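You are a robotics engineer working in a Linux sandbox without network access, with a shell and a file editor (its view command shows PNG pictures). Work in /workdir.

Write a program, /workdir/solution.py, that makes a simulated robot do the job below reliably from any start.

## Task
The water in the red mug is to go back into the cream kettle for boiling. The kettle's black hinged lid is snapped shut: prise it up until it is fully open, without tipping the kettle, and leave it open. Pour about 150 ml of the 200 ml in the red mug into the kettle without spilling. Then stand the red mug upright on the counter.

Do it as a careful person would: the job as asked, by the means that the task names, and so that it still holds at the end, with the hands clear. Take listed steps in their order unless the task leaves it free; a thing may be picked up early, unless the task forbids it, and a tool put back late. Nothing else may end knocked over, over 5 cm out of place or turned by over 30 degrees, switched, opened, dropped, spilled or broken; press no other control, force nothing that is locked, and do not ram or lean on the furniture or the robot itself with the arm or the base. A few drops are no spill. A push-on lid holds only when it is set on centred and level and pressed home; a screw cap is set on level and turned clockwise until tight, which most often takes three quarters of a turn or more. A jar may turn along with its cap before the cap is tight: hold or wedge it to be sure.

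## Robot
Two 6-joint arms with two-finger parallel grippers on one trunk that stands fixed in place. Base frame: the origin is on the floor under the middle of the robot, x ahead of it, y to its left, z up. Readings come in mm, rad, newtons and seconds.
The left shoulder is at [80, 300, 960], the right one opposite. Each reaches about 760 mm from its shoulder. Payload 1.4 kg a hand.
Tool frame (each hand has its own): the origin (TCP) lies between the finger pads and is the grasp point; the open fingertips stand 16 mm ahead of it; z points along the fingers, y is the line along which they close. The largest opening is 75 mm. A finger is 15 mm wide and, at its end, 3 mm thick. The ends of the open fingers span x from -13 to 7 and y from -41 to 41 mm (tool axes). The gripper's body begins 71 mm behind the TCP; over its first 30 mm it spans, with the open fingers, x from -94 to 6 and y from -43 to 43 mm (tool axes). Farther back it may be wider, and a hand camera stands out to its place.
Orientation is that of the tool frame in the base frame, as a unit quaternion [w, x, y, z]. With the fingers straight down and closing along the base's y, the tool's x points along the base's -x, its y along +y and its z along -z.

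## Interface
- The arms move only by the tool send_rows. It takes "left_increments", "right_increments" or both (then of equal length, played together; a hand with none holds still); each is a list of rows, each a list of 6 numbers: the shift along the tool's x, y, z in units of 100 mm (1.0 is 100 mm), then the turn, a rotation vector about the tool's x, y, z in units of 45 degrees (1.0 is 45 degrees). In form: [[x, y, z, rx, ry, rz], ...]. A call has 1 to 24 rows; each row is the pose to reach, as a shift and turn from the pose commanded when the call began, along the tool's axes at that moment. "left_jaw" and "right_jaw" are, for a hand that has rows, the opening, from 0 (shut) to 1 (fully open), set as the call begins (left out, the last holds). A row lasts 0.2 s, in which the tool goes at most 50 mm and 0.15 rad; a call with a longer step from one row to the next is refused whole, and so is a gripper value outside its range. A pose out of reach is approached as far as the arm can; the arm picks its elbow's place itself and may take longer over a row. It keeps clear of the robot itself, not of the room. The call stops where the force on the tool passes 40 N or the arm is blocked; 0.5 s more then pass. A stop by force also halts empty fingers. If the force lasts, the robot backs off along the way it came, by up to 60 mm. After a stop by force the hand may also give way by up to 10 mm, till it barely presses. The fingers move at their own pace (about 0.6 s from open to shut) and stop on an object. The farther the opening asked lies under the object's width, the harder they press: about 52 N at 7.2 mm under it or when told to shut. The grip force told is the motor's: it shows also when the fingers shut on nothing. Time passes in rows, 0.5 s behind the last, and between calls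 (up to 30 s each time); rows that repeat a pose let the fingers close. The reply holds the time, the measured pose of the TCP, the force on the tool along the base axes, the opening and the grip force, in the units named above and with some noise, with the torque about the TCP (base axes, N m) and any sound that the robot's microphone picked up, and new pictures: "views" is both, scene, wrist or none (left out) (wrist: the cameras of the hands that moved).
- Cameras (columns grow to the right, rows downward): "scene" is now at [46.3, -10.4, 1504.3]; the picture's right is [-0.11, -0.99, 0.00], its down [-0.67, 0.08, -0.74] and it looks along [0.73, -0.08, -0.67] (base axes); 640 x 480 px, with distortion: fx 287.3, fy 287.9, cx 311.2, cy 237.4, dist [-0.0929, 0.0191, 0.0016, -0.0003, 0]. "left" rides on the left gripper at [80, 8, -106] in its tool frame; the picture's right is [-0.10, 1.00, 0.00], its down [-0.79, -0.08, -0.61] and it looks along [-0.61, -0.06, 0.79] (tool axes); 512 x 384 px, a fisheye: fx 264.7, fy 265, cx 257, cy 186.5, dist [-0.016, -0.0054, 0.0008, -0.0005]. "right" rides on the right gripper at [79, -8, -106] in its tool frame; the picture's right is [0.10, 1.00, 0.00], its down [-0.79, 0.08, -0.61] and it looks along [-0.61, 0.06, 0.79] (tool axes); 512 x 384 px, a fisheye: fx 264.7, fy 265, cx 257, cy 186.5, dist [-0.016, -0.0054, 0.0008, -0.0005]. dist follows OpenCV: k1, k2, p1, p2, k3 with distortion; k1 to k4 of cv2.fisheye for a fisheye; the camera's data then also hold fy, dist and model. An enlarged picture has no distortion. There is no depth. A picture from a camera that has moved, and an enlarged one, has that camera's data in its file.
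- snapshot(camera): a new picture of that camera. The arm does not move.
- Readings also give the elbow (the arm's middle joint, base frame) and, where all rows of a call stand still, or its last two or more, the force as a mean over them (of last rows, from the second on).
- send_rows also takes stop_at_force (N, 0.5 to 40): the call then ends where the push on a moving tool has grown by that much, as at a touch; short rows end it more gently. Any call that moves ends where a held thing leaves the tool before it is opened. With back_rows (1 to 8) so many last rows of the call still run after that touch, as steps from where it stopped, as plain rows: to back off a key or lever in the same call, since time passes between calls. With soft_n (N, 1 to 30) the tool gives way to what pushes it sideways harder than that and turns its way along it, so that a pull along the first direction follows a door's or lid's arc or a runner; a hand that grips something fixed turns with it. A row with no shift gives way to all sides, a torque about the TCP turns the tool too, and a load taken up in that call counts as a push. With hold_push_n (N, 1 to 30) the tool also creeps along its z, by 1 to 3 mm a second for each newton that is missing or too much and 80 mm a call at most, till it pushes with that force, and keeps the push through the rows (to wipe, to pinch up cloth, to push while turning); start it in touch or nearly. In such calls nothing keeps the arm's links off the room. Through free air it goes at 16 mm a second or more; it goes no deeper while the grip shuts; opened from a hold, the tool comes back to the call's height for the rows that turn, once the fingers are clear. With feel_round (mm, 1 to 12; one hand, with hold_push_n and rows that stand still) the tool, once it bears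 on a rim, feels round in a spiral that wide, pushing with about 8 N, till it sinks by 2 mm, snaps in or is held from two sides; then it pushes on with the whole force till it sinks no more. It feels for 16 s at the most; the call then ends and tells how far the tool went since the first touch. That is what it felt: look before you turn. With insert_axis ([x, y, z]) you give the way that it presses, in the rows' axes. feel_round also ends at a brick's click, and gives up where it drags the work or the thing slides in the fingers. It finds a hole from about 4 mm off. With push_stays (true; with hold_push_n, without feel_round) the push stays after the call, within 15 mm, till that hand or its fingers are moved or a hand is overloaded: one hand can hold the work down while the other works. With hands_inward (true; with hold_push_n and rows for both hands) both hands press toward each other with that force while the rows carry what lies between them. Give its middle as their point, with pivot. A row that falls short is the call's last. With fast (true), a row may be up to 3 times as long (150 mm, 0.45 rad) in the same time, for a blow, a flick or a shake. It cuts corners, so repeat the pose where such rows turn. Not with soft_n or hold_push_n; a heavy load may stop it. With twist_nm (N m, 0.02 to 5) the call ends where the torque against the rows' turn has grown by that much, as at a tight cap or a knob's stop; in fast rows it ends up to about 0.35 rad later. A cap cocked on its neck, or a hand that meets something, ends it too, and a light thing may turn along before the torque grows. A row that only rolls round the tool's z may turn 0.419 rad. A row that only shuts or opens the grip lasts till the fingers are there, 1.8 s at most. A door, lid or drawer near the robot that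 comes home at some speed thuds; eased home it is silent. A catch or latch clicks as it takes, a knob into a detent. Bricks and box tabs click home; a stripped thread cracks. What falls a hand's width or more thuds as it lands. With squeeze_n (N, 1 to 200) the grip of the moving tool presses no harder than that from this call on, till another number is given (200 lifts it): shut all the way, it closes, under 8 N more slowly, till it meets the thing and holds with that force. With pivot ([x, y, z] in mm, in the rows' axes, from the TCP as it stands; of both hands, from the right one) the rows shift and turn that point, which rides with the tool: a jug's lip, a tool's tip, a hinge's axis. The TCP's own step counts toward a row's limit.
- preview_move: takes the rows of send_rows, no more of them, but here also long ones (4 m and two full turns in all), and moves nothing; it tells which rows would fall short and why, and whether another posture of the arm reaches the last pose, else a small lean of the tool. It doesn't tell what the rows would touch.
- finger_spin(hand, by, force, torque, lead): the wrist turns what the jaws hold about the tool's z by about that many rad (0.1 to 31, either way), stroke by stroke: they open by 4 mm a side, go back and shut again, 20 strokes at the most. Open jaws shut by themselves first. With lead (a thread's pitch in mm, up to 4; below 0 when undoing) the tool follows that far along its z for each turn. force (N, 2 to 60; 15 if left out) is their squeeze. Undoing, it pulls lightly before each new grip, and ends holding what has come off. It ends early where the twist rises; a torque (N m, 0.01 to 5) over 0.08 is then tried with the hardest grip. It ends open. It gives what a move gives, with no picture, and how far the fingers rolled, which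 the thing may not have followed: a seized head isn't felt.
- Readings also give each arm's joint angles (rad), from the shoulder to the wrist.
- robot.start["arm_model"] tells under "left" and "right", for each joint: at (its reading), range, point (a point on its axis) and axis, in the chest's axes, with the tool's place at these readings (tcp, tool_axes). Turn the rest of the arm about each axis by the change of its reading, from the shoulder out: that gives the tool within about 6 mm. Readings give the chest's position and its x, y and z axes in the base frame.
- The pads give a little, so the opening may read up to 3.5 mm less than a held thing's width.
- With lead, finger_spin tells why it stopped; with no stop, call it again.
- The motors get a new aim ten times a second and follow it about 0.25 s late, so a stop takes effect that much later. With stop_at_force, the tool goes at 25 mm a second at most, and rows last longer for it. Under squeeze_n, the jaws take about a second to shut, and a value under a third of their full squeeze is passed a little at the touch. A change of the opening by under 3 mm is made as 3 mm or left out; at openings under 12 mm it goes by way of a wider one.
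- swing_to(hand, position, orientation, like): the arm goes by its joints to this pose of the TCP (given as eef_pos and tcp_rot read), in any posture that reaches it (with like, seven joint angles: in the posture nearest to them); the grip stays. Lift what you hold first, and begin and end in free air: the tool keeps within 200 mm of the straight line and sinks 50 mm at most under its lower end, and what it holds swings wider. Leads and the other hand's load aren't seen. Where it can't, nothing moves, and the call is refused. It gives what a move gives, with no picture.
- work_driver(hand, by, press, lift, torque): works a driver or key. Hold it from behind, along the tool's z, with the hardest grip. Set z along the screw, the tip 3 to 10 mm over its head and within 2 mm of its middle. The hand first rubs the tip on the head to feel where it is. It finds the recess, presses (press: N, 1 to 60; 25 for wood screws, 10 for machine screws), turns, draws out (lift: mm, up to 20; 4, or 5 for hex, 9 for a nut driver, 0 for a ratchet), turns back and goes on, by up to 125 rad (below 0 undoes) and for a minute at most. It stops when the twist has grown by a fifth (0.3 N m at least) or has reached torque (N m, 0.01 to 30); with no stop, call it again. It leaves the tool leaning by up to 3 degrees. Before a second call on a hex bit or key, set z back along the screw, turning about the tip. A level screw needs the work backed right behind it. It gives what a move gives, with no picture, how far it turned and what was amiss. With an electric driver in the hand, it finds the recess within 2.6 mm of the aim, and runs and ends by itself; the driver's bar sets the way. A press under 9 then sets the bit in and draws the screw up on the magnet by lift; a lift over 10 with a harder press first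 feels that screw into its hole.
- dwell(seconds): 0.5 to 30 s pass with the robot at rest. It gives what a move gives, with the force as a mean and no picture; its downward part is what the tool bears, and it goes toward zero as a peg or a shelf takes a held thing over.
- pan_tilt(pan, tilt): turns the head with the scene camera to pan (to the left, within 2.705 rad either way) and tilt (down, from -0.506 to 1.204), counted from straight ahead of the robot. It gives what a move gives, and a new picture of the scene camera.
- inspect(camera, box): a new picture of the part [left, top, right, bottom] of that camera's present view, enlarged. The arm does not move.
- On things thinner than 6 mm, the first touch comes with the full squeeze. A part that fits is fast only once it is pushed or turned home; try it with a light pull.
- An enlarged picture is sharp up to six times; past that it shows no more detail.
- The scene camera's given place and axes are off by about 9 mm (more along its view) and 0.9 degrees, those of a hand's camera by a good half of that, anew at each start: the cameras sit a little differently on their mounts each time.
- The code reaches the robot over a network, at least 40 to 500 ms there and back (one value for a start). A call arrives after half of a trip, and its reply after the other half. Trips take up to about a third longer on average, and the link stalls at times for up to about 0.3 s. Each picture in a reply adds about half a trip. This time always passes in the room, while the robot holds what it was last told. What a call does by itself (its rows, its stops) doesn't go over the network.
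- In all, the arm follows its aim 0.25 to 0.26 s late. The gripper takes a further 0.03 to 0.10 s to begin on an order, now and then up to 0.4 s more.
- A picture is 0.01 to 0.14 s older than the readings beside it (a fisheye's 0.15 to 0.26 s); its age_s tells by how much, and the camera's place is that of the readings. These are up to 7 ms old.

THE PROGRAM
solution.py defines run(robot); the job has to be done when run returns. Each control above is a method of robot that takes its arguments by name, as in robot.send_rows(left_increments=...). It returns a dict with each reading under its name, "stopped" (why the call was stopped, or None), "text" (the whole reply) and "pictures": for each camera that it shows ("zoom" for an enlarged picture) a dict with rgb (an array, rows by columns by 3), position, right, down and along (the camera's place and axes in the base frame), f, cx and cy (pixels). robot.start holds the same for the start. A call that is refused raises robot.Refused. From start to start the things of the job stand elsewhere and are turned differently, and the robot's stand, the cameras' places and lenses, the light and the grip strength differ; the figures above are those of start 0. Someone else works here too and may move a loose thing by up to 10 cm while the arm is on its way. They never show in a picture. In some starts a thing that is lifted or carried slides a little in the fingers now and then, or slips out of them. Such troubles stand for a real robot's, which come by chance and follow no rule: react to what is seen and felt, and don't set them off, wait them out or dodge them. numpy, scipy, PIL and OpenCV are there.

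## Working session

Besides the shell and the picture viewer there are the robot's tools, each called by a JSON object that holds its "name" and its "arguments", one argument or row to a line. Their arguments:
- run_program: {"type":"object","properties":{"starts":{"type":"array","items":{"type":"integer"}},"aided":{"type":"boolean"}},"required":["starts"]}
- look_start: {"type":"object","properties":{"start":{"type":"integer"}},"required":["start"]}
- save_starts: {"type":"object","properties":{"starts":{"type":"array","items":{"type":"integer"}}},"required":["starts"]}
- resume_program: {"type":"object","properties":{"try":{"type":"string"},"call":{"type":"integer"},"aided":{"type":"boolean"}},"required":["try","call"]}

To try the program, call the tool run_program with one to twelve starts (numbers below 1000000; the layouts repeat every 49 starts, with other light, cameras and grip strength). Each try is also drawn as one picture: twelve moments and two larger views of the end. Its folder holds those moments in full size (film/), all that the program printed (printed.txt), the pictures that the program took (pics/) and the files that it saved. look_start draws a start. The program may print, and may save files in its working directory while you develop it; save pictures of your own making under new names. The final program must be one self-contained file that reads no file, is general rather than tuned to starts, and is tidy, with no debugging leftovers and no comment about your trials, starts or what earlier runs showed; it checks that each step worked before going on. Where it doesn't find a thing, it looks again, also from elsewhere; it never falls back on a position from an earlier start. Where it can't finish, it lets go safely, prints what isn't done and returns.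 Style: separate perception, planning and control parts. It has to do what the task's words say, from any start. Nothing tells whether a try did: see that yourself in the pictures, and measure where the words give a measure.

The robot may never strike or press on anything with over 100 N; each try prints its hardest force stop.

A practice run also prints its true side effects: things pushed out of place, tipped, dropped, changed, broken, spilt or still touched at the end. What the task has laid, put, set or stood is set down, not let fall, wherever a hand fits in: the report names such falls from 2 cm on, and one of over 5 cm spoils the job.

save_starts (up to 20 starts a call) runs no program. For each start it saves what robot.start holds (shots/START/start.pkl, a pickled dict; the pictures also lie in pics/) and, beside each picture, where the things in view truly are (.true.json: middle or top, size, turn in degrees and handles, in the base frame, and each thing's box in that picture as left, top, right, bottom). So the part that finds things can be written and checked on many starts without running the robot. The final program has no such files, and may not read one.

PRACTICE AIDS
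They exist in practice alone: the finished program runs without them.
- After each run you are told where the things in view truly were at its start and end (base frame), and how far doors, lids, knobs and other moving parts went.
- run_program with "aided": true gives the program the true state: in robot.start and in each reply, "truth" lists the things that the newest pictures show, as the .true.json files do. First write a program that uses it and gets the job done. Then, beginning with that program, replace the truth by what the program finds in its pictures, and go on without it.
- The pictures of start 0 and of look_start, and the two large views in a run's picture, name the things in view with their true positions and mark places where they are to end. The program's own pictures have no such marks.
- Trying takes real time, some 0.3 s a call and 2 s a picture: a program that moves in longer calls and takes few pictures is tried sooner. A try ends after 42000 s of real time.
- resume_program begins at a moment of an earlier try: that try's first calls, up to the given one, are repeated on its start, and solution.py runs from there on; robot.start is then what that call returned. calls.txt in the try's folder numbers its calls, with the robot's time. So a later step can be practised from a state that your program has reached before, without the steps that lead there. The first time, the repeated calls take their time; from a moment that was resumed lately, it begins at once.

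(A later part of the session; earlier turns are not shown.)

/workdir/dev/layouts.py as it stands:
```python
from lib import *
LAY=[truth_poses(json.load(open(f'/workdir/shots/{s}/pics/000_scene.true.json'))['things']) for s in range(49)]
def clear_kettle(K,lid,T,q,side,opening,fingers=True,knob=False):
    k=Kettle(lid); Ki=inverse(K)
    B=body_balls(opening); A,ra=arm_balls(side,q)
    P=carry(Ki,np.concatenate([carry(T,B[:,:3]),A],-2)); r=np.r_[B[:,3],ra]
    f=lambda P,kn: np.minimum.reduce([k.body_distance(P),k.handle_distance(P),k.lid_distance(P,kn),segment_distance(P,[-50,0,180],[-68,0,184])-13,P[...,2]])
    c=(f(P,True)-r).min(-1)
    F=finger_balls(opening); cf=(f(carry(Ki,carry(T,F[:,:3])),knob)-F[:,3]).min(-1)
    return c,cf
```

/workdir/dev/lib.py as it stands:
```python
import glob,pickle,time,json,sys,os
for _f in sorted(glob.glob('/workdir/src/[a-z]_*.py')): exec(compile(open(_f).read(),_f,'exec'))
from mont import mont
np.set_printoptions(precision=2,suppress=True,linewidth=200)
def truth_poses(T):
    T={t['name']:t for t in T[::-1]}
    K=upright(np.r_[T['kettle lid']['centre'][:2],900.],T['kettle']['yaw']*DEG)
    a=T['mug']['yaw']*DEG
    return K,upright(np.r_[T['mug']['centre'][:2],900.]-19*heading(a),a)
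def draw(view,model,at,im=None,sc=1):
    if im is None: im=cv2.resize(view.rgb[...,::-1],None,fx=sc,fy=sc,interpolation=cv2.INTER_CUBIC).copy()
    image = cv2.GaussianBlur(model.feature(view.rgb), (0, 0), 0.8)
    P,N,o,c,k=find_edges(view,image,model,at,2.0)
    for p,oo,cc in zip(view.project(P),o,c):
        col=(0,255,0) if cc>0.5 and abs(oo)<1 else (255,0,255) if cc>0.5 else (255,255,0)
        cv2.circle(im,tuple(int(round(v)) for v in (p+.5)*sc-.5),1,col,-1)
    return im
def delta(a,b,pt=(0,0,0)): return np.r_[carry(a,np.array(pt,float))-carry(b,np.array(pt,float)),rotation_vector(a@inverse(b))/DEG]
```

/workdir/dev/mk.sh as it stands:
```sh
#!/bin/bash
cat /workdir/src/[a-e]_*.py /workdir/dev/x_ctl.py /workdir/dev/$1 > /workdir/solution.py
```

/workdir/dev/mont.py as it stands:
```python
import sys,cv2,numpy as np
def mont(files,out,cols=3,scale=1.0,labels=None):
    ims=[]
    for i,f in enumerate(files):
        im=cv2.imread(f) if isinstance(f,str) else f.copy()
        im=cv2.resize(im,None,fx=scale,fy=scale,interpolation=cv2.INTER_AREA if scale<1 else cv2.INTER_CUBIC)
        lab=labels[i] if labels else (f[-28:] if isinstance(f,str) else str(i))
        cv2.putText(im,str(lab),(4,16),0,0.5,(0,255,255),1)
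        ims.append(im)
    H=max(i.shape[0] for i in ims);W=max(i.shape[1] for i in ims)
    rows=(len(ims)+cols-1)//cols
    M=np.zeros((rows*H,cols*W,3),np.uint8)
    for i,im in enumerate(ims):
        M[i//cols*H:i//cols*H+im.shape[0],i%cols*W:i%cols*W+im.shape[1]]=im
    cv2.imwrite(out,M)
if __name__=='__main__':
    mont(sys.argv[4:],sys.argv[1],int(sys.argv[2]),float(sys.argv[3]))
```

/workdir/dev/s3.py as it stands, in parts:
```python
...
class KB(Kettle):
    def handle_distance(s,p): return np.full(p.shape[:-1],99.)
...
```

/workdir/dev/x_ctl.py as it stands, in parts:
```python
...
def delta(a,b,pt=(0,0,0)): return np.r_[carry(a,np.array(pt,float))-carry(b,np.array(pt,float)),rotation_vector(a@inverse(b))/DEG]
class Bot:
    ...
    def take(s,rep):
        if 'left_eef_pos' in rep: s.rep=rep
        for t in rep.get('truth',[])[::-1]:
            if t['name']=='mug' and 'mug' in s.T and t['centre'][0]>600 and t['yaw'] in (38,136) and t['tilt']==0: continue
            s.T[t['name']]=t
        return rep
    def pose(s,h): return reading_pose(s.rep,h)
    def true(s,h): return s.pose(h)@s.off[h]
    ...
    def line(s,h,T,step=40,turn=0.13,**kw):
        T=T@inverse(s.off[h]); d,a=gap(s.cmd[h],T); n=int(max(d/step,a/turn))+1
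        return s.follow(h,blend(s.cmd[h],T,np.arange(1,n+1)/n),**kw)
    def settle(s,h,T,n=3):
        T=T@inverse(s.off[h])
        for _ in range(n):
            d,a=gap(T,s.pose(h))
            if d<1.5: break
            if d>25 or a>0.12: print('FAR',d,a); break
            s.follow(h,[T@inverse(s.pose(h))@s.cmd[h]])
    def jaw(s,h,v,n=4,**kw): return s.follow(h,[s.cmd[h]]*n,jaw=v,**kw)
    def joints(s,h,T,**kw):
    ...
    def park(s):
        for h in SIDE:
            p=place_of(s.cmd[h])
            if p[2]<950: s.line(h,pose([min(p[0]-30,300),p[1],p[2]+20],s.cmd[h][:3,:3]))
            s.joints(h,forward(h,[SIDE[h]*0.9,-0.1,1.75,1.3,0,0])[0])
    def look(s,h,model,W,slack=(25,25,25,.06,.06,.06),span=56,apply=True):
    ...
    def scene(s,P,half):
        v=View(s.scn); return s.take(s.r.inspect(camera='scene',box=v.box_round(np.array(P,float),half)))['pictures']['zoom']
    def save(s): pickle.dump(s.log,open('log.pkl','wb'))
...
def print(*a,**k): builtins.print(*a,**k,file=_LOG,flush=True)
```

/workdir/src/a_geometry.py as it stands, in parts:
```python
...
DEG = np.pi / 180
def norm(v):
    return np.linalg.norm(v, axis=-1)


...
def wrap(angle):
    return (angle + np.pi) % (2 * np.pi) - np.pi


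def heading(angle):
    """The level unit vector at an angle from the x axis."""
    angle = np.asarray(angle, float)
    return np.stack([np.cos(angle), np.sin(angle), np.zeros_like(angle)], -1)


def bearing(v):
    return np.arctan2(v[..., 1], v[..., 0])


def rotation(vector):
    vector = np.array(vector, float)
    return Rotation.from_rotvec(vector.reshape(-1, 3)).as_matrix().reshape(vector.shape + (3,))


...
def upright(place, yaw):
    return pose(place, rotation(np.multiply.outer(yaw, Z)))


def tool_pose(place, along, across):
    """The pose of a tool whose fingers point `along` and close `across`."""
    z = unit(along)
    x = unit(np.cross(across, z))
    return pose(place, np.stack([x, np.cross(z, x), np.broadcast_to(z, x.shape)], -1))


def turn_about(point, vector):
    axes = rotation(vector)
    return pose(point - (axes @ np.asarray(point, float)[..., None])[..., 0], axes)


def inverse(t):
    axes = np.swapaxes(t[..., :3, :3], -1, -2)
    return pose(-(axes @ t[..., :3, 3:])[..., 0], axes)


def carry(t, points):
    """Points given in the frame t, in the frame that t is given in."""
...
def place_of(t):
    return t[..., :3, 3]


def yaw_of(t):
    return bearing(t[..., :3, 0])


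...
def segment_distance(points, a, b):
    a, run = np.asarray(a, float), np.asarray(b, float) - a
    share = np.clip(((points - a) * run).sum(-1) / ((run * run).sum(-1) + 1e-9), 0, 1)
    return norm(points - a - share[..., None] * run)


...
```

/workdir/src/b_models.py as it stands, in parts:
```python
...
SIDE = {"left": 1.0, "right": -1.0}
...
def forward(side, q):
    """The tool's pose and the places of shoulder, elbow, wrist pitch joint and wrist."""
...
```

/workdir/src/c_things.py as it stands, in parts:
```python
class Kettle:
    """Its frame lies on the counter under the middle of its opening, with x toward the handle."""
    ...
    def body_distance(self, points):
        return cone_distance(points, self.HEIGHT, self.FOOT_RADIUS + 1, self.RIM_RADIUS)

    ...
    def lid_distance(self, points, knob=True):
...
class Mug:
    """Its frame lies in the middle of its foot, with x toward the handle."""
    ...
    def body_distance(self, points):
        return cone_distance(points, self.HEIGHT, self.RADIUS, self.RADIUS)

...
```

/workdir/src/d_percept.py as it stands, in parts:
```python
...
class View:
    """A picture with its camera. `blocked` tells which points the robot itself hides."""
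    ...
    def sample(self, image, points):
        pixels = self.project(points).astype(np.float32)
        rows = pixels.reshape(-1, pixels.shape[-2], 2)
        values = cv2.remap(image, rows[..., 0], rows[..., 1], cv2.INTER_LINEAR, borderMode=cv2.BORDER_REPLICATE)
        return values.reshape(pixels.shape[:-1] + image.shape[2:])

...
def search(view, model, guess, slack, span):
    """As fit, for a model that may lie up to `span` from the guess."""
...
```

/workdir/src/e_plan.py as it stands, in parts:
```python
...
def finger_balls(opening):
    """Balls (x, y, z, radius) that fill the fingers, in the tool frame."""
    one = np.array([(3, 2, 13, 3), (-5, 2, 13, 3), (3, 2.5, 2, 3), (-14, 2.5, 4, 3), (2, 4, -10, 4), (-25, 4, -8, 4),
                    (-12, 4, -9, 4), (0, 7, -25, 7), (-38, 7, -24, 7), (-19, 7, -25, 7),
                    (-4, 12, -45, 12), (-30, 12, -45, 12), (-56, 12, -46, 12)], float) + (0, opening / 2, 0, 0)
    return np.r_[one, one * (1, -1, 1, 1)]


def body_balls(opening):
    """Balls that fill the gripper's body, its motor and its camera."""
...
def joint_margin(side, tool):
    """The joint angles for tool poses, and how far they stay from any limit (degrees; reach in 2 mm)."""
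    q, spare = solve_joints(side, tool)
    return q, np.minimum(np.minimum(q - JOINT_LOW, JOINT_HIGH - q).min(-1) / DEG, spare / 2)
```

View /workdir/out/v1.png

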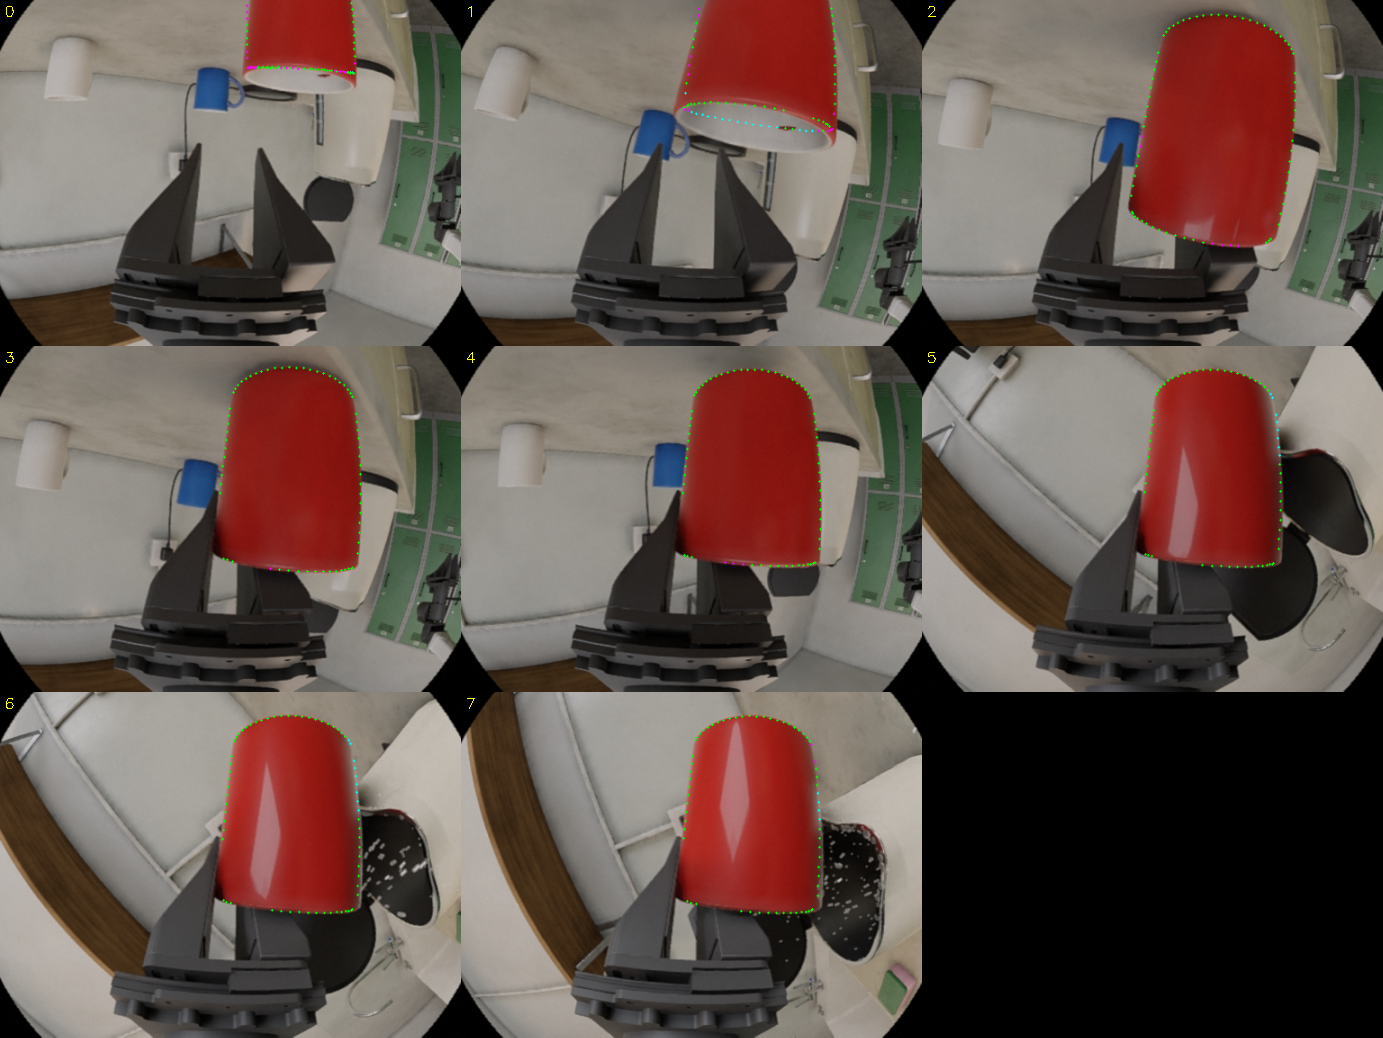

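```bash
cd /workdir; cat > dev/s6.py <<'E'
from layouts import *
def grid(*a): return [x.ravel() for x in np.meshgrid(*a,indexing='ij')]
def side_pose(place,az,pit): return tool_pose(place,heading(az)*np.cos(pit)[:,None]-np.sin(pit)[:,None]*Z,heading(az+np.pi/2))
def mug_at(tilt,head,aim,lift):
    h=np.interp(tilt,[0,30*DEG,46*DEG,75*DEG],[115,75,52,28])+lift
    lip=np.stack([aim+0*h,0*h,196+h],-1)-np.interp(tilt,[0,46*DEG,75*DEG],[30,18,12])*heading(head)
    return upright(lip,head)@pose((0,0,0),rotation(tilt*Y))@pose((-38,0,-95))
ring=np.concatenate([np.c_[heading(np.arange(12)*30*DEG)[:,:2]*37,np.full(12,z)] for z in (3,33,63,92)])
head,aim,lift,dl,pit=grid(np.arange(0,360,10)*DEG,(-12.,),(0.,20),np.arange(60,301,10)*DEG,np.array([25,35,45,60])*DEG)
G=side_pose(62*heading(dl)+62*Z,dl+np.pi,pit)
k=Kettle(82*DEG); cl=np.full(len(head),99.); TT=[]
for t in np.array([38,58,78])*DEG:
    Mp=mug_at(t,head,aim,lift); T=Mp@G; TT.append(T)
    B=np.r_[body_balls(14),finger_balls(14)]; P=np.concatenate([carry(T,B[:,:3]),carry(Mp,ring)],-2); r=np.r_[B[:,3],np.full(48,3)]
    d=np.minimum.reduce([k.body_distance(P),k.handle_distance(P),k.lid_distance(P),segment_distance(P,[-50,0,180],[-68,0,184])-13])
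    cl=np.minimum(cl,(d-r).min(-1))
print((cl>12).sum(),len(cl))
ppit=np.array([25,35,45,60])*DEG
for s,(K,M) in enumerate(LAY):
    out=[]
    for side in SIDE:
        m=np.min([joint_margin(side,K@T)[1] for T in TT],0); sc=np.minimum(m,cl-6)
        T=M@side_pose(62*X+62*Z,np.full(4,np.pi),ppit); mm=np.minimum(joint_margin(side,T)[1],joint_margin(side,pose((0,0,60))@T)[1])
        pick=mm[np.searchsorted(ppit,pit-1e-6)]
        both=np.minimum(sc,pick); i=np.argmax(np.minimum(sc,10)-lift/10-np.abs(np.abs(dl-np.pi)-np.pi/2))
        out.append(f'{side[0]} '+' '.join(f'{sc[pit==p].max():3.0f}' for p in ppit)+f' both {both.max():3.0f} | l{lift[i]:2.0f} d{dl[i]/DEG%360:3.0f} p{pit[i]/DEG:2.0f} h{wrap(head[i]+yaw_of(K))/DEG:4.0f}')
    print(s,place_of(K)[:2].astype(int),round(yaw_of(K)/DEG),*out,sep='\t')
E
dev/r s6
```

```text
1781 7200
0	[580 157]	127	l  17  10  -1 -10 both -77 | l20 d 80 p25 h 137	r  13   1 -11 -39 both -101 | l 0 d 70 p25 h 157
1	[446  49]	115	l  12  10   7  -4 both -78 | l 0 d 70 p35 h 145	r  21  21  21  13 both  21 | l 0 d 90 p25 h 145
2	[541 171]	120	l  18  20   7  -1 both -153 | l 0 d 70 p25 h 150	r  21   9  -4 -30 both -117 | l 0 d 80 p25 h 150
3	[464 148]	88	l  21  21  21  18 both  21 | l 0 d 90 p25 h 118	r  21  20  14  -5 both -39 | l 0 d 90 p25 h 118
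4	[541 279]	-78	l  21  21  21  18 both -25 | l 0 d270 p25 h-108	r -13 -24 -41 -68 both -81 | l 0 d290 p25 h -58
5	[401 175]	-89	l  21  21  21  20 both  -8 | l 0 d270 p25 h-119	r  12   0  -7 -16 both  12 | l20 d290 p25 h -99
6	[498 212]	-87	l  21  21  21  18 both -133 | l 0 d270 p25 h-117	r   1 -12 -20 -35 both -35 | l 0 d280 p25 h -77
7	[551 188]	-2	l  20  18  17   8 both -201 | l 0 d100 p25 h  38	r  15   4  -9 -36 both -105 | l 0 d280 p25 h -42
8	[544 208]	121	l  21  21   9   3 both  14 | l 0 d 80 p25 h 151	r  13  -1 -14 -42 both -50 | l 0 d 70 p25 h 151
9	[545 -31]	77	l  21  19   7  -8 both  -9 | l 0 d 80 p25 h 107	r  21  21  20   8 both -17 | l 0 d 90 p25 h 107
10	[516 146]	-56	l  21  21  20  17 both -35 | l 0 d270 p25 h -86	r  21  10   0 -18 both -46 | l 0 d280 p25 h -86
11	[542 172]	100	l  21  21  20   5 both -121 | l 0 d 90 p25 h 130	r  20  11  -2 -29 both -91 | l 0 d 90 p25 h 130
12	[493  74]	55	l  21  21  21  18 both  21 | l 0 d 90 p25 h  85	r  20  18  14   1 both -22 | l 0 d 90 p25 h  95
13	[565  78]	103	l  21  14   7  -6 both -17 | l 0 d 70 p25 h 133	r  21  21   9 -13 both -13 | l 0 d 90 p25 h 133
14	[576  90]	54	l  21  21  20   6 both -35 | l 0 d 90 p25 h  84	r  18  14   4 -16 both -45 | l 0 d 90 p25 h 104
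15	[535 145]	7	l  21  20  18  14 both -160 | l 0 d100 p25 h  37	r  20  15   3 -19 both -53 | l 0 d270 p25 h -23
16	[581  45]	95	l  21  11   6  -8 both -182 | l 0 d 70 p25 h 125	r  21  21  11 -10 both -78 | l 0 d 90 p25 h 125
17	[544 193]	83	l  21  21  21  11 both  21 | l 0 d 90 p25 h 113	r  16   5  -9 -35 both  16 | l 0 d 80 p25 h 133
18	[525 163]	-173	l  12   8  -1  -9 both -28 | l20 d280 p25 h-173	r   1 -10 -20 -29 both -68 | l 0 d 80 p25 h 177
19	[598 156]	134	l  12   0  -7 -14 both -219 | l20 d 70 p25 h 144	r   9  -3 -17 -45 both -108 | l 0 d 70 p25 h 154
20	[581  94]	143	l   4  -6 -12 -21 both -20 | l 0 d 80 p25 h 133	r  17   8  -5 -25 both -49 | l 0 d 70 p25 h 173
21	[547 150]	80	l  21  21  21  10 both -70 | l 0 d 90 p25 h 110	r  20  10  -2 -24 both  20 | l 0 d 90 p25 h 120
22	[556 123]	90	l  21  21  20   4 both  12 | l 0 d 90 p25 h 120	r  21  14   2 -20 both  21 | l 0 d 90 p25 h 120
23	[597 210]	178	l  -0 -10 -14 -21 both -37 | l 0 d290 p25 h 178	r  -9 -21 -36 -63 both  -9 | l 0 d 70 p25 h 158
24	[569 244]	-175	l   4  -2 -11 -16 both -57 | l 0 d280 p25 h-165	r -12 -22 -38 -65 both -12 | l 0 d 70 p25 h 155
25	[609 172]	-101	l  21  21  20   4 both -17 | l 0 d270 p25 h-131	r  -8 -18 -29 -57 both -57 | l 0 d290 p25 h -81
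26	[499 187]	-96	l  21  21  21  18 both -89 | l 0 d270 p25 h-126	r   1 -10 -20 -28 both   1 | l 0 d290 p25 h -96
27	[551  63]	101	l  21  16   7  -5 both -130 | l 0 d 70 p25 h 131	r  21  21  12  -5 both  -5 | l 0 d 90 p25 h 131
28	[464 196]	-77	l  21  21  21  20 both -126 | l 0 d270 p25 h-107	r  12   0  -9 -21 both  12 | l20 d290 p25 h -87
29	[531 119]	-149	l  21  21   9   3 both -81 | l 0 d280 p25 h-179	r  -6 -13 -20 -27 both  -6 | l20 d 70 p25 h-169
30	[564 144]	98	l  21  21  15   3 both -104 | l 0 d 80 p25 h 128	r  21  12  -2 -28 both -97 | l 0 d 90 p25 h 128
31	[536 295]	-132	l  19  21  11   4 both  19 | l 0 d280 p25 h-162	r -19 -30 -47 -74 both -19 | l 0 d 70 p25 h 158
32	[559 178]	69	l  21  21  21  12 both -138 | l 0 d 90 p25 h  99	r  15   5  -8 -34 both  15 | l20 d 70 p25 h 139
33	[526 219]	-128	l  21  21  20   7 both -81 | l 0 d270 p25 h-158	r -14 -19 -24 -47 both -59 | l 0 d300 p25 h -98
34	[589 116]	-79	l  21  21  20   7 both -132 | l 0 d270 p25 h-109	r   9   0 -11 -34 both -45 | l20 d290 p25 h -89
35	[554 135]	82	l  21  21  20   7 both -38 | l 0 d 90 p25 h 112	r  20  12   0 -22 both -79 | l 0 d 90 p25 h 112
36	[512  57]	19	l  21  21  21  16 both -124 | l 0 d 90 p25 h  49	r  20  18  14   1 both  20 | l 0 d270 p25 h -21
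37	[566 143]	33	l  21  21  21  12 both -159 | l 0 d 90 p25 h  63	r  14   5  -6 -27 both -94 | l20 d280 p25 h -47
38	[507 163]	-73	l  21  21  21  18 both  -3 | l 0 d270 p25 h-103	r  12   5  -7 -22 both  12 | l20 d280 p25 h -73
39	[597 110]	-48	l  21  20  17   5 both -217 | l 0 d270 p25 h -78	r  17   7  -6 -32 both -96 | l 0 d280 p25 h -78
40	[539 282]	102	l  21  21  21  10 both  21 | l 0 d 90 p25 h 132	r  -3 -18 -35 -62 both -72 | l 0 d 60 p25 h 162
41	[562 184]	-162	l  16   8  -1 -10 both -23 | l20 d280 p25 h-162	r  -8 -16 -25 -46 both -84 | l 0 d 70 p25 h 178
42	[505 152]	56	l  21  21  21  18 both -179 | l 0 d 90 p25 h  86	r  17  14   5 -14 both -116 | l 0 d 90 p25 h 106
43	[519 122]	135	l  12   8  -1 -10 both -131 | l20 d 80 p25 h 135	r  21  19   7 -12 both  21 | l 0 d 90 p25 h 165
44	[569 167]	2	l  20  18  17   8 both -20 | l 0 d 90 p25 h  42	r  16   5  -9 -35 both -55 | l 0 d280 p25 h -38
45	[538 119]	-89	l  21  21  21  17 both -182 | l 0 d270 p25 h-119	r  11   0 -10 -21 both -94 | l20 d290 p25 h -99
46	[581  12]	68	l  21  21   9  -6 both -86 | l 0 d 90 p25 h  98	r  21  20  13  -5 both -58 | l 0 d 90 p25 h  98
47	[604 123]	90	l  21  21   9  -5 both  21 | l 0 d 80 p25 h 120	r  16   5  -7 -35 both  16 | l 0 d 80 p25 h 120
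48	[541 193]	-153	l  17  13   7  -5 both -16 | l 0 d290 p35 h 177	r  -8 -17 -24 -43 both  -8 | l 0 d 70 p25 h-173
```

```bash
cd /workdir; cat > dev/e6.py <<'E'
def side_pose(place,az,pit): return tool_pose(place,heading(az)*np.cos(pit)-np.sin(pit)*Z,heading(az+np.pi/2))
def run(robot):
    b=Bot(robot); b.park()
    b.scn=b.take(robot.pan_tilt(pan=0.0,tilt=0.85))['pictures']['scene']
    h='right'; M=b.M()
    zoom=lambda tag: b.log.append(dict(tag=tag,zoom=b.scene(b.T['mug']['centre'],80),T=dict(b.T),read=b.pose(h)))
    zoom('first')
    G=M@side_pose((61,0,58),np.pi,27*DEG)
    def st(t=''): print(t,'mug',[v for k,v in b.T['mug'].items() if k in ('centre','yaw','tilt','foot_top_z')],'F',b.rep[h+'_force'],'M',b.rep[h+'_moment'],'w',b.rep[h+'_width'],b.rep[h+'_grasp_force'])
    b.joints(h,pose((0,0,25))@G@pose((0,0,-90)),jaw=0.6); b.look(h,Mug(),M,slack=(20,20,20,.05,.05,.05))
    P=G@pose((0,0,-45)); b.line(h,P); b.settle(h,P); b.look(h,Mug(),M,span=20,slack=(8,8,8,.03,.03,.03)); b.settle(h,P)
    P=G@pose((0,0,-8)); b.line(h,P,step=10); b.settle(h,P); b.look(h,Mug(),M,span=12,slack=(8,8,8,.03,.03,.03)); b.line(h,G,step=5); b.settle(h,G)
    st('before'); b.jaw(h,0,n=5); st('shut'); b.look(h,Mug(),M,span=12)
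    hold=inverse(M)@b.true(h)
    def held(t):
        st(t); off=b.off[h].copy(); W=b.true(h)@inverse(hold); b.look(h,Mug(),W,span=12,apply=False,slack=(8,8,8,.1,.1,.1)); print('      slid',delta(inverse(off)@b.log[-1]['off'],np.eye(4)))
    U=pose((0,0,90))@M
    b.line(h,U@hold,step=15); held('lifted'); b.take(robot.dwell(seconds=10)); held('dwell')
    at=lambda t: U@turn_about((0,0,60),t*DEG*X)@hold
    for t in (30,50,60,70,TOP):
        b.line(h,at(t),step=8,turn=.04); b.take(robot.dwell(seconds=3)); held(t)
    b.line(h,at(0),turn=.08); held('back')
    b.line(h,pose((0,0,20))@M@hold,step=15); st('near'); b.line(h,pose((0,0,-15))@M@hold,step=3,stop_at_force=6); st('down'); b.jaw(h,.6); st('open'); b.line(h,b.true(h)@pose((0,0,-60))); st('end')
    b.joints(h,forward(h,[-0.9,-0.1,1.75,1.3,0,0])[0]); zoom('last')
    b.save()
TOP=100
E
dev/mk.sh e6.py
```

```text
(no output)
```

{"name": "run_program", "arguments": {
  "starts": [17,21,22,47],
  "aided": true
}}

```text
start 17: the program ran to its end; ended at 93 s after 50 calls; force stops 0; side effects: spilled 173 ml or g; something was spilt; picture: runs/018_start17/film.png
truly, at the start (base frame, mm): kettle lid middle [544.0, 193.0, 1099.0], turned to -0.0 degrees (shut 0.0, open 82.0); mug middle [514.0, -95.0, 947.0], turned 161.0 degrees; kettle middle [548.0, 221.0, 998.0], turned 83.0 degrees; tea counter top [610.0, 50.0, 900.0], turned -90.0 degrees; sponge middle [550.0, 580.0, 916.0]; mug middle [725.0, -220.0, 947.0], turned 38.0 degrees
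truly, at the end (base frame, mm): kettle lid middle [544.0, 193.0, 1099.0], turned to -0.0 degrees (shut 0.0, open 82.0); mug middle [542.0, -65.0, 947.0], turned -171.0 degrees; kettle middle [548.0, 221.0, 998.0], turned 83.0 degrees; tea counter top [610.0, 50.0, 900.0], turned -90.0 degrees; sponge middle [550.0, 580.0, 916.0]
truly, parts that move: kettle lid turns from 0 (shut) to 82 (open) degrees: -0 at the start, -0 to -0 on the way, -0 at the end

start 21: the program ran to its end; ended at 104 s after 48 calls; force stops 0; side effects: spilled 199 ml or g; something was spilt; picture: runs/018_start21/film.png
truly, at the start (base frame, mm): kettle lid middle [547.0, 150.0, 1099.0], turned to -0.0 degrees (shut 0.0, open 82.0); mug middle [520.0, -120.0, 947.0], turned -143.0 degrees; kettle middle [552.0, 178.0, 998.0], turned 80.0 degrees; tea counter top [560.0, -50.0, 900.0], turned -90.0 degrees; sponge middle [500.0, 480.0, 916.0]; left tea cupboard door middle [395.0, 345.0, 477.0], turned to 0.0 degrees (shut 0.0, open 100.0); mug middle [750.0, -197.0, 947.0], turned 38.0 degrees
truly, at the end (base frame, mm): kettle lid middle [547.0, 150.0, 1099.0], turned to -0.0 degrees (shut 0.0, open 82.0); mug middle [523.0, -116.0, 947.0], turned -142.0 degrees; kettle middle [552.0, 178.0, 998.0], turned 80.0 degrees; tea counter top [560.0, -50.0, 900.0], turned -90.0 degrees; sponge middle [500.0, 480.0, 916.0]
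truly, parts that move: kettle lid turns from 0 (shut) to 82 (open) degrees: -0 at the start, -0 to -0 on the way, -0 at the end; left tea cupboard door turns from 0 (shut) to 100 (open) degrees: 0 at the start, 0 to 0 on the way, 0 at the end

start 22: the program ran to its end; ended at 101 s after 50 calls; force stops 0; side effects: spilled 199 ml or g; something was spilt; picture: runs/018_start22/film.png
truly, at the start (base frame, mm): kettle lid middle [556.0, 123.0, 1099.0], turned to -0.0 degrees (shut 0.0, open 82.0); mug middle [539.0, -120.0, 947.0], turned 180.0 degrees; kettle middle [557.0, 151.0, 998.0], turned 90.0 degrees; tea counter top [510.0, 50.0, 900.0], turned -90.0 degrees; sponge middle [450.0, 580.0, 916.0]
truly, at the end (base frame, mm): kettle lid middle [556.0, 123.0, 1099.0], turned to -0.0 degrees (shut 0.0, open 82.0); mug middle [543.0, -115.0, 947.0], turned 179.0 degrees; kettle middle [557.0, 151.0, 998.0], turned 90.0 degrees; tea counter top [510.0, 50.0, 900.0], turned -90.0 degrees; sponge middle [450.0, 580.0, 916.0]
truly, parts that move: kettle lid turns from 0 (shut) to 82 (open) degrees: -0 at the start, -0 to -0 on the way, -0 at the end

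start 47: the program ran to its end; ended at 97 s after 49 calls; force stops 0; side effects: spilled 199 ml or g; something was spilt; picture: runs/018_start47/film.png
truly, at the start (base frame, mm): kettle lid middle [604.0, 123.0, 1099.0], turned to -0.0 degrees (shut 0.0, open 82.0); mug middle [461.0, -81.0, 947.0], turned -177.0 degrees; kettle middle [605.0, 151.0, 998.0], turned 90.0 degrees; tea counter top [560.0, 50.0, 900.0], turned -90.0 degrees; sponge middle [500.0, 580.0, 916.0]; parts carton middle [548.0, -294.0, 533.0], turned -93.0 degrees; left tea cupboard door middle [395.0, 445.0, 477.0], turned to 0.0 degrees (shut 0.0, open 100.0)
truly, at the end (base frame, mm): kettle lid middle [604.0, 123.0, 1099.0], turned to -0.0 degrees (shut 0.0, open 82.0); mug middle [475.0, -75.0, 947.0], turned -177.0 degrees; kettle middle [605.0, 151.0, 998.0], turned 90.0 degrees; tea counter top [560.0, 50.0, 900.0], turned -90.0 degrees; sponge middle [500.0, 580.0, 916.0]
truly, parts that move: kettle lid turns from 0 (shut) to 82 (open) degrees: -0 at the start, -0 to -0 on the way, -0 at the end; left tea cupboard door turns from 0 (shut) to 100 (open) degrees: 0 at the start, 0 to 0 on the way, 0 at the end
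```

```bash
cd /workdir; for s in 17 21; do echo == $s; grep -v '^q ' runs/018_start$s/trace.txt | cut -c1-150 | awk '!/^look/ || NR<6'; done; for s in 22 47; do echo == $s;  grep -E 'slid|shut|TEXT' runs/018_start$s/trace.txt | cut -c1-150; done
```

```text
== 17
look right 1.0 off(tool) [ 9.4 -5.8  9.9  3.   0.9 -5.8] base [  2.4  -6.9 -12.9  -5.9   2.9  -0. ]
look right 1.0 off(tool) [11.3 -6.1 12.2  3.3  1.5 -6.4] base [  4.3  -6.  -16.1  -6.3   3.8   0. ]
look right 0.99 off(tool) [11.7 -6.6 12.8  3.2  2.4 -6.1] base [  4.6  -6.5 -16.8  -5.8   4.5   0.1]
before mug [[514.0, -95.0, 947.0], 161.0, 0, [900.0, 995.0]] F [-1.1, 1.3, 3.2] M [-0.03, 0.06, -0.07] w 45.1 0.1
shut mug [[513.0, -97.0, 948.0], 164.0, 0, [900.0, 995.0]] F [-0.9, -2.0, 0.2] M [0.0, 0.04, 0.05] w 12.9 55.1
lifted mug [[500.0, -99.0, 991.0], 164.0, 9, [933.0, 1049.0]] F [-2.2, -3.6, -9.4] M [0.09, 0.09, -0.11] w 12.9 54.8
      slid [-0.4 -0.8  2.3  0.6 -1.9 -0.9]
dwell mug [[500.0, -98.0, 992.0], 164.0, 9, [934.0, 1050.0]] F [1.8, 1.6, -6.9] M [0.11, 0.16, -0.05] w 12.9 55.1
      slid [-0.2  0.4  1.8  0.6 -1.9 -0.8]
30 mug [[506.0, -91.0, 1007.0], 165.0, 31, [938.0, 1076.0]] F [-2.8, -5.0, -6.3] M [0.21, 0.24, 0.04] w 12.9 55.5
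      slid [-0.1  0.1  1.5 -0.1 -2.2 -0.3]
50 mug [[512.0, -87.0, 1009.0], 164.0, 49, [939.0, 1079.0]] F [-2.7, -5.2, -7.8] M [0.25, 0.29, 0.03] w 12.9 54.8
      slid [ 0.5  0.1  0.6  0.2 -2.4 -0.5]
60 mug [[514.0, -87.0, 1011.0], 163.0, 58, [943.0, 1078.0]] F [-4.2, -6.6, -6.9] M [0.23, 0.28, 0.03] w 12.9 54.3
      slid [-0.2  0.4  0.7  0.4 -1.9 -0.7]
70 mug [[517.0, -89.0, 1008.0], 163.0, 66, [944.0, 1073.0]] F [1.1, 1.0, -2.9] M [0.17, 0.31, 0.0] w 12.9 54.8
      slid [-0.2 -0.   0.2  0.3 -1.7 -0.7]
   TEXT ['right hand out of reach, approached as far as the arm can: row 7 (row 7: joint 4 at its end (1 is at the shoulder); short by 3.0 mm and 0.03
100 mug [[523.0, -94.0, 1006.0], 164.0, 79, [949.0, 1062.0]] F [1.4, 6.5, -2.9] M [0.1, 0.25, -0.01] w 12.7 55.1
      slid [-0.1  0.   0.4  0.3 -1.8 -0.6]
back mug [[503.0, -101.0, 998.0], 166.0, 17, [936.0, 1061.0]] F [3.7, 5.2, -1.5] M [-0.1, 0.19, -0.02] w 12.7 55.0
      slid [-0.2 -0.1  1.1  0.4 -2.  -0.6]
near mug [[515.0, -84.0, 956.0], 165.0, 18, [895.0, 1017.0]] F [-0.9, -2.1, 0.8] M [-0.09, 0.16, 0.08] w 12.7 55.1
   TEXT ["stopped in row 12 (right hand): the force on the tool changed by as much as was asked; the commanded pose now lies on the row's line, as far
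STOPPED stopped in row 12 (right hand): the force on the tool changed by as much as was asked; the commanded pose now lies on the row's line, as far a
down mug [[533.0, -72.0, 956.0], 164.0, 21, [896.0, 1015.0]] F [1.1, -0.2, 0.1] M [-0.06, -0.03, 0.0] w 12.7 55.5
open mug [[543.0, -65.0, 947.0], -170.0, 0, [900.0, 995.0]] F [1.1, -0.8, 0.5] M [0.01, 0.04, 0.04] w 44.6 0.1
end mug [[542.0, -65.0, 947.0], -171.0, 0, [900.0, 995.0]] F [4.3, 3.5, 0.5] M [-0.04, 0.03, 0.02] w 44.6 0.1
== 21
look right 1.0 off(tool) [18.4 -4.7  3.5 -1.1  1.5  1.9] base [ -1.7  -6.9 -18.    0.9   2.5   0.1]
look right 1.0 off(tool) [15.2 -4.5  6.8 -0.9  3.2  1.5] base [  2.8  -4.4 -16.5  -0.6   3.6   0.1]
look right 1.0 off(tool) [14.8 -5.7  7.1 -0.8  4.4  1. ] base [  4.1  -4.6 -16.3  -1.7   4.3   0.2]
before mug [[520.0, -120.0, 947.0], -143.0, 0, [900.0, 995.0]] F [3.4, -1.9, 2.2] M [-0.05, 0.1, 0.08] w 44.9 0.0
shut mug [[520.0, -120.0, 947.0], -142.0, 0, [900.0, 995.0]] F [-0.1, -0.5, 1.8] M [0.0, 0.08, 0.08] w 12.9 51.0
lifted mug [[495.0, -130.0, 979.0], -143.0, 15, [917.0, 1041.0]] F [2.7, 0.5, -7.9] M [-0.07, -0.04, 0.04] w 12.9 50.9
      slid [-0.4  0.8  2.6 -0.6 -4.5  0.5]
dwell mug [[496.0, -130.0, 980.0], -143.0, 14, [918.0, 1042.0]] F [1.0, -0.6, -5.6] M [-0.11, 0.04, 0.0] w 12.9 51.0
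      slid [-0.6  0.5  2.5 -0.6 -4.8  0.6]
30 mug [[495.0, -130.0, 970.0], -143.0, 31, [897.0, 1043.0]] F [3.2, 0.9, -3.6] M [-0.12, 0.22, 0.01] w 12.9 51.3
      slid [-0.4  1.   1.7 -0.5 -4.5  0.5]
50 mug [[502.0, -128.0, 972.0], -143.0, 50, [898.0, 1045.0]] F [0.3, -0.5, -3.5] M [-0.07, 0.3, 0.03] w 12.9 50.8
      slid [-0.5  1.6  2.  -0.3 -4.5  0.3]
60 mug [[509.0, -126.0, 976.0], -143.0, 60, [906.0, 1046.0]] F [0.3, -0.3, -2.0] M [-0.07, 0.33, 0.02] w 12.9 51.0
      slid [-0.2  1.7  1.9 -0.  -4.5  0.5]
70 mug [[516.0, -123.0, 981.0], -143.0, 71, [917.0, 1045.0]] F [0.3, -1.7, -1.6] M [-0.09, 0.32, 0.08] w 12.9 51.1
      slid [-0.5  1.6  2.9 -0.  -4.4  0.4]
100 mug [[527.0, -113.0, 985.0], -143.0, 99, [928.0, 1043.0]] F [0.7, -0.6, -0.6] M [-0.08, 0.22, 0.01] w 12.2 50.7
      slid [ 2.5 -1.8  4.2  0.5 -4.2 -1.2]
back mug [[501.0, -122.0, 1011.0], -140.0, 14, [949.0, 1072.0]] F [-3.6, -0.7, -2.4] M [-0.17, 0.08, -0.11] w 12.2 51.0
      slid [ 6.3 -2.6  6.1  0.4 -7.3 -1. ]
near mug [[507.0, -122.0, 957.0], -141.0, 12, [897.0, 1016.0]] F [-0.1, 0.5, 1.6] M [-0.12, 0.16, -0.08] w 12.2 50.4
down mug [[524.0, -116.0, 953.0], -140.0, 6, [899.0, 1006.0]] F [1.2, 0.1, 3.3] M [0.06, -0.03, 0.01] w 12.2 50.6
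open mug [[523.0, -116.0, 947.0], -142.0, 0, [900.0, 995.0]] F [-0.2, 0.7, -0.3] M [0.02, -0.01, -0.02] w 45.2 0.0
end mug [[523.0, -116.0, 947.0], -142.0, 0, [900.0, 995.0]] F [4.0, 2.0, 0.6] M [0.0, -0.09, -0.1] w 45.2 0.0
== 22
shut mug [[539.0, -120.0, 948.0], 180.0, 0, [900.0, 995.0]] F [-1.1, 0.3, 0.7] M [-0.05, -0.07, -0.02] w 12.8 56.6
      slid [-0.9 -0.   2.2  0.3 -4.1 -0.8]
      slid [-0.8 -0.4  2.7  0.4 -4.2 -0.8]
      slid [-1.4 -0.7  2.   0.  -3.9 -0.5]
      slid [-1.1 -0.3  0.5  0.4 -4.6 -0.8]
      slid [-1.3 -0.6  0.9  0.2 -4.2 -0.7]
      slid [-1.8 -0.6  0.7  0.3 -3.6 -0.7]
      slid [-2.3 -1.4  0.7  0.3 -3.3 -0.6]
      slid [-0.6 -0.3  2.2  0.4 -3.9 -0.7]
   TEXT ["stopped in row 12 (right hand): the force on the tool changed by as much as was asked; the commanded pose now lies on the row's line, as far
== 47
shut mug [[461.0, -81.0, 948.0], -177.0, 0, [900.0, 995.0]] F [-2.1, -0.2, 0.9] M [-0.05, -0.12, -0.1] w 13.0 57.7
      slid [-14.   -0.2 -10.5  -0.3  -4.5  -0. ]
      slid [-14.2  -0.2 -10.5  -0.4  -4.5  -0. ]
      slid [-15.4  -1.2 -10.8  -1.1  -4.1   0.4]
      slid [-14.4   0.1 -12.1  -0.   -4.8  -0. ]
      slid [-15.6  -0.4 -11.4  -0.3  -3.9   0.1]
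      slid [-15.2  -0.5 -11.5  -0.3  -4.6  -0.1]
      slid [-15.   -0.6 -12.3  -0.1  -4.9  -0.2]
      slid [-13.6  -0.4 -10.2  -0.3  -5.6  -0.3]
   TEXT ["stopped in row 11 (right hand): the force on the tool changed by as much as was asked; the commanded pose now lies on the row's line, as far
```

```bash
cd /workdir; cat > dev/v2.py <<'E'
from lib import *
ims=[]
for s in (17,21,22,47):
    L=pickle.load(open(f'runs/018_start{s}/log.pkl','rb'))
    for e in L:
        if 'zoom' in e: ims.append(e['zoom']['rgb'][...,::-1])
L=[e for e in L if 'pic' in e]
ims+= [L[i]['pic']['rgb'][...,::-1] for i in (0,3,4,8)]
mont([cv2.resize(i,(400,300)) for i in ims],'out/v1.png',4,0.9)
E
dev/r v2
```

```text
(no output)
```

View /workdir/out/v1.png

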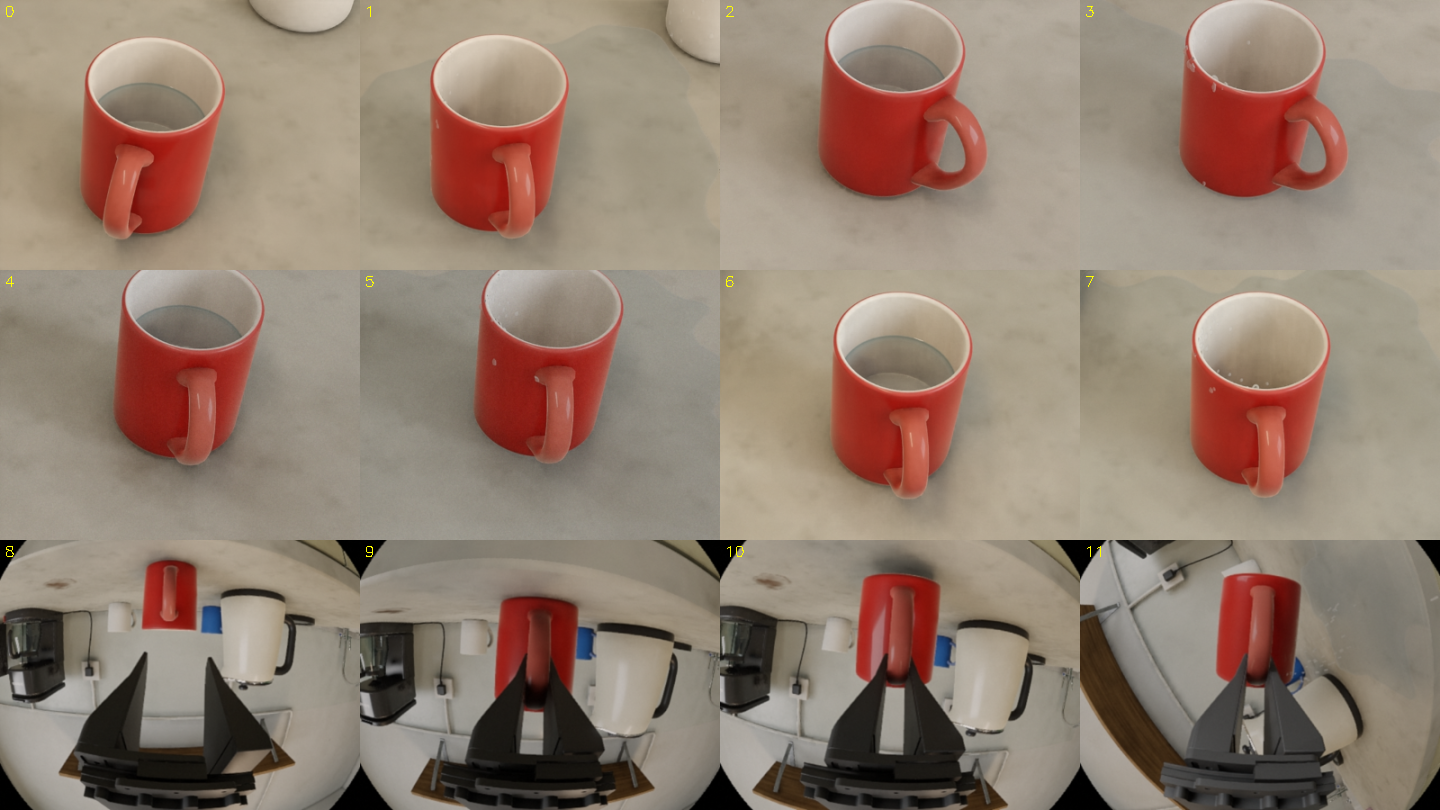

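```bash
cd /workdir; cat > dev/w1.py <<'E'
from lib import *
def level(v,at):
    eye=carry(inverse(at),v.eye); zs=np.arange(4,88,0.25)
    P=heading(bearing(eye)+np.pi+np.linspace(-1.1,1.1,41))*35.3+zs[:,None,None]*Z
    share=(95-P[...,2])/(eye[2]-P[...,2]); vis=norm((P+share[...,None]*(eye-P))[...,:2])<33.5
    rgb=v.rgb.astype(np.float32); teal=(rgb[...,1]+rgb[...,2]-2*rgb[...,0])/(rgb.sum(-1)+30)
    val=v.sample(teal,carry(at,P.reshape(-1,3)).reshape(P.shape))
    ridge=val[12:-12]-(val[:-24]+val[24:])/2; ok=vis[:-24]
    sc=(ridge*ok).sum(1)/(ok.sum(1)+5); sc=np.convolve(sc,np.ones(3)/3,'same'); i=np.argmax(sc)
    return zs[12+i],sc[i],np.sort(np.delete(sc,np.arange(max(i-16,0),min(i+17,len(sc)))))[-1],zs[np.argmax(vis.sum(1)>8)]
for f in sorted(glob.glob('runs/008_*/log.pkl'))+sorted(glob.glob('runs/018_*/log.pkl')):
    L=pickle.load(open(f,'rb'))
    items=[(L['mug'],truth_poses(L['truth'])[1])] if '008' in f else [(e['zoom'],upright(np.r_[e['T']['mug']['centre'][:2],900.]-19*heading(e['T']['mug']['yaw']*DEG),e['T']['mug']['yaw']*DEG)) for e in L if 'zoom' in e]
    for pic,M in items:
        v=View(pic); F,sc=search(v,Mug(),M,(20,20,20,.02,.02,.1),30)
        print(f[5:16],round(sc,2),delta(F,M),np.round(level(v,F),3).tolist())
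E
dev/r w1
```

```text
008_start0/ 0.9 [15.16  3.45 14.73 -0.15 -0.31  1.09] [58.5, 0.044, 0.002, 31.0]
008_start1/ 0.94 [ 7.24 -8.25  1.79 -0.15 -0.31  0.21] [58.0, 0.046, 0.004, 12.25]
008_start12 0.91 [12.97  2.9   5.49 -0.2  -0.46  1.24] [58.25, 0.041, 0.002, 11.75]
008_start13 0.88 [15.07  3.   -6.25 -0.18  0.1   0.74] [58.0, 0.049, 0.001, 35.75]
008_start18 0.93 [15.17  0.8   0.82 -0.54 -0.71  0.74] [58.5, 0.044, 0.003, 29.75]
008_start29 0.88 [-2.25 -0.03  6.15  0.32 -0.22 -0.87] [58.0, 0.037, 0.005, 4.0]
008_start3/ 0.91 [ 9.91  7.18 10.36  0.47 -1.1  -0.19] [58.0, 0.037, 0.006, 10.0]
008_start4/ 0.9 [ 3.46 -6.29 -3.23 -1.03  0.58  0.26] [58.25, 0.04, 0.022, 6.0]
008_start5/ 0.83 [-14.95  -8.95  -1.8   -0.15   0.69  -0.16] [58.0, 0.039, 0.007, 12.75]
008_start6/ 0.91 [-3.12  8.18 -4.73  0.18  1.06  1.79] [58.25, 0.053, 0.033, 20.75]
008_start7/ 0.89 [ -3.41 -12.26  -1.74  -1.05   0.3    0.72] [58.5, 0.041, 0.037, 40.5]
008_start9/ 0.89 [-2.39 -8.19 -0.51 -0.21  0.57  0.12] [58.0, 0.042, 0.003, 36.75]
018_start17 0.88 [-11.13  24.34 -11.08   1.13   0.65   0.46] [58.0, 0.045, 0.006, 22.0]
018_start17 0.87 [-11.44  24.46 -10.54   1.11   0.7    0.15] [29.0, 0.001, 0.001, 25.5]
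018_start21 0.91 [ 6.99 -5.94  5.17 -0.45 -0.17  0.32] [58.25, 0.045, 0.001, 25.25]
018_start21 0.92 [ 6.78 -5.71  5.54 -0.42 -0.13 -0.45] [52.5, 0.001, 0.001, 25.75]
018_start22 0.9 [ 3.32 -2.75 15.51 -0.23 -0.41 -0.07] [58.0, 0.045, 0.003, 29.25]
018_start22 0.93 [ 2.98 -2.54 15.71 -0.21 -0.43  0.6 ] [54.75, 0.002, 0.002, 29.5]
018_start47 0.85 [-5.42 -1.08 -4.92 -0.18  0.13 -0.31] [58.0, 0.043, 0.006, 12.5]
018_start47 0.87 [-5.82 -0.78 -4.55 -0.15  0.15 -1.05] [25.75, 0.001, 0.001, 15.0]
```

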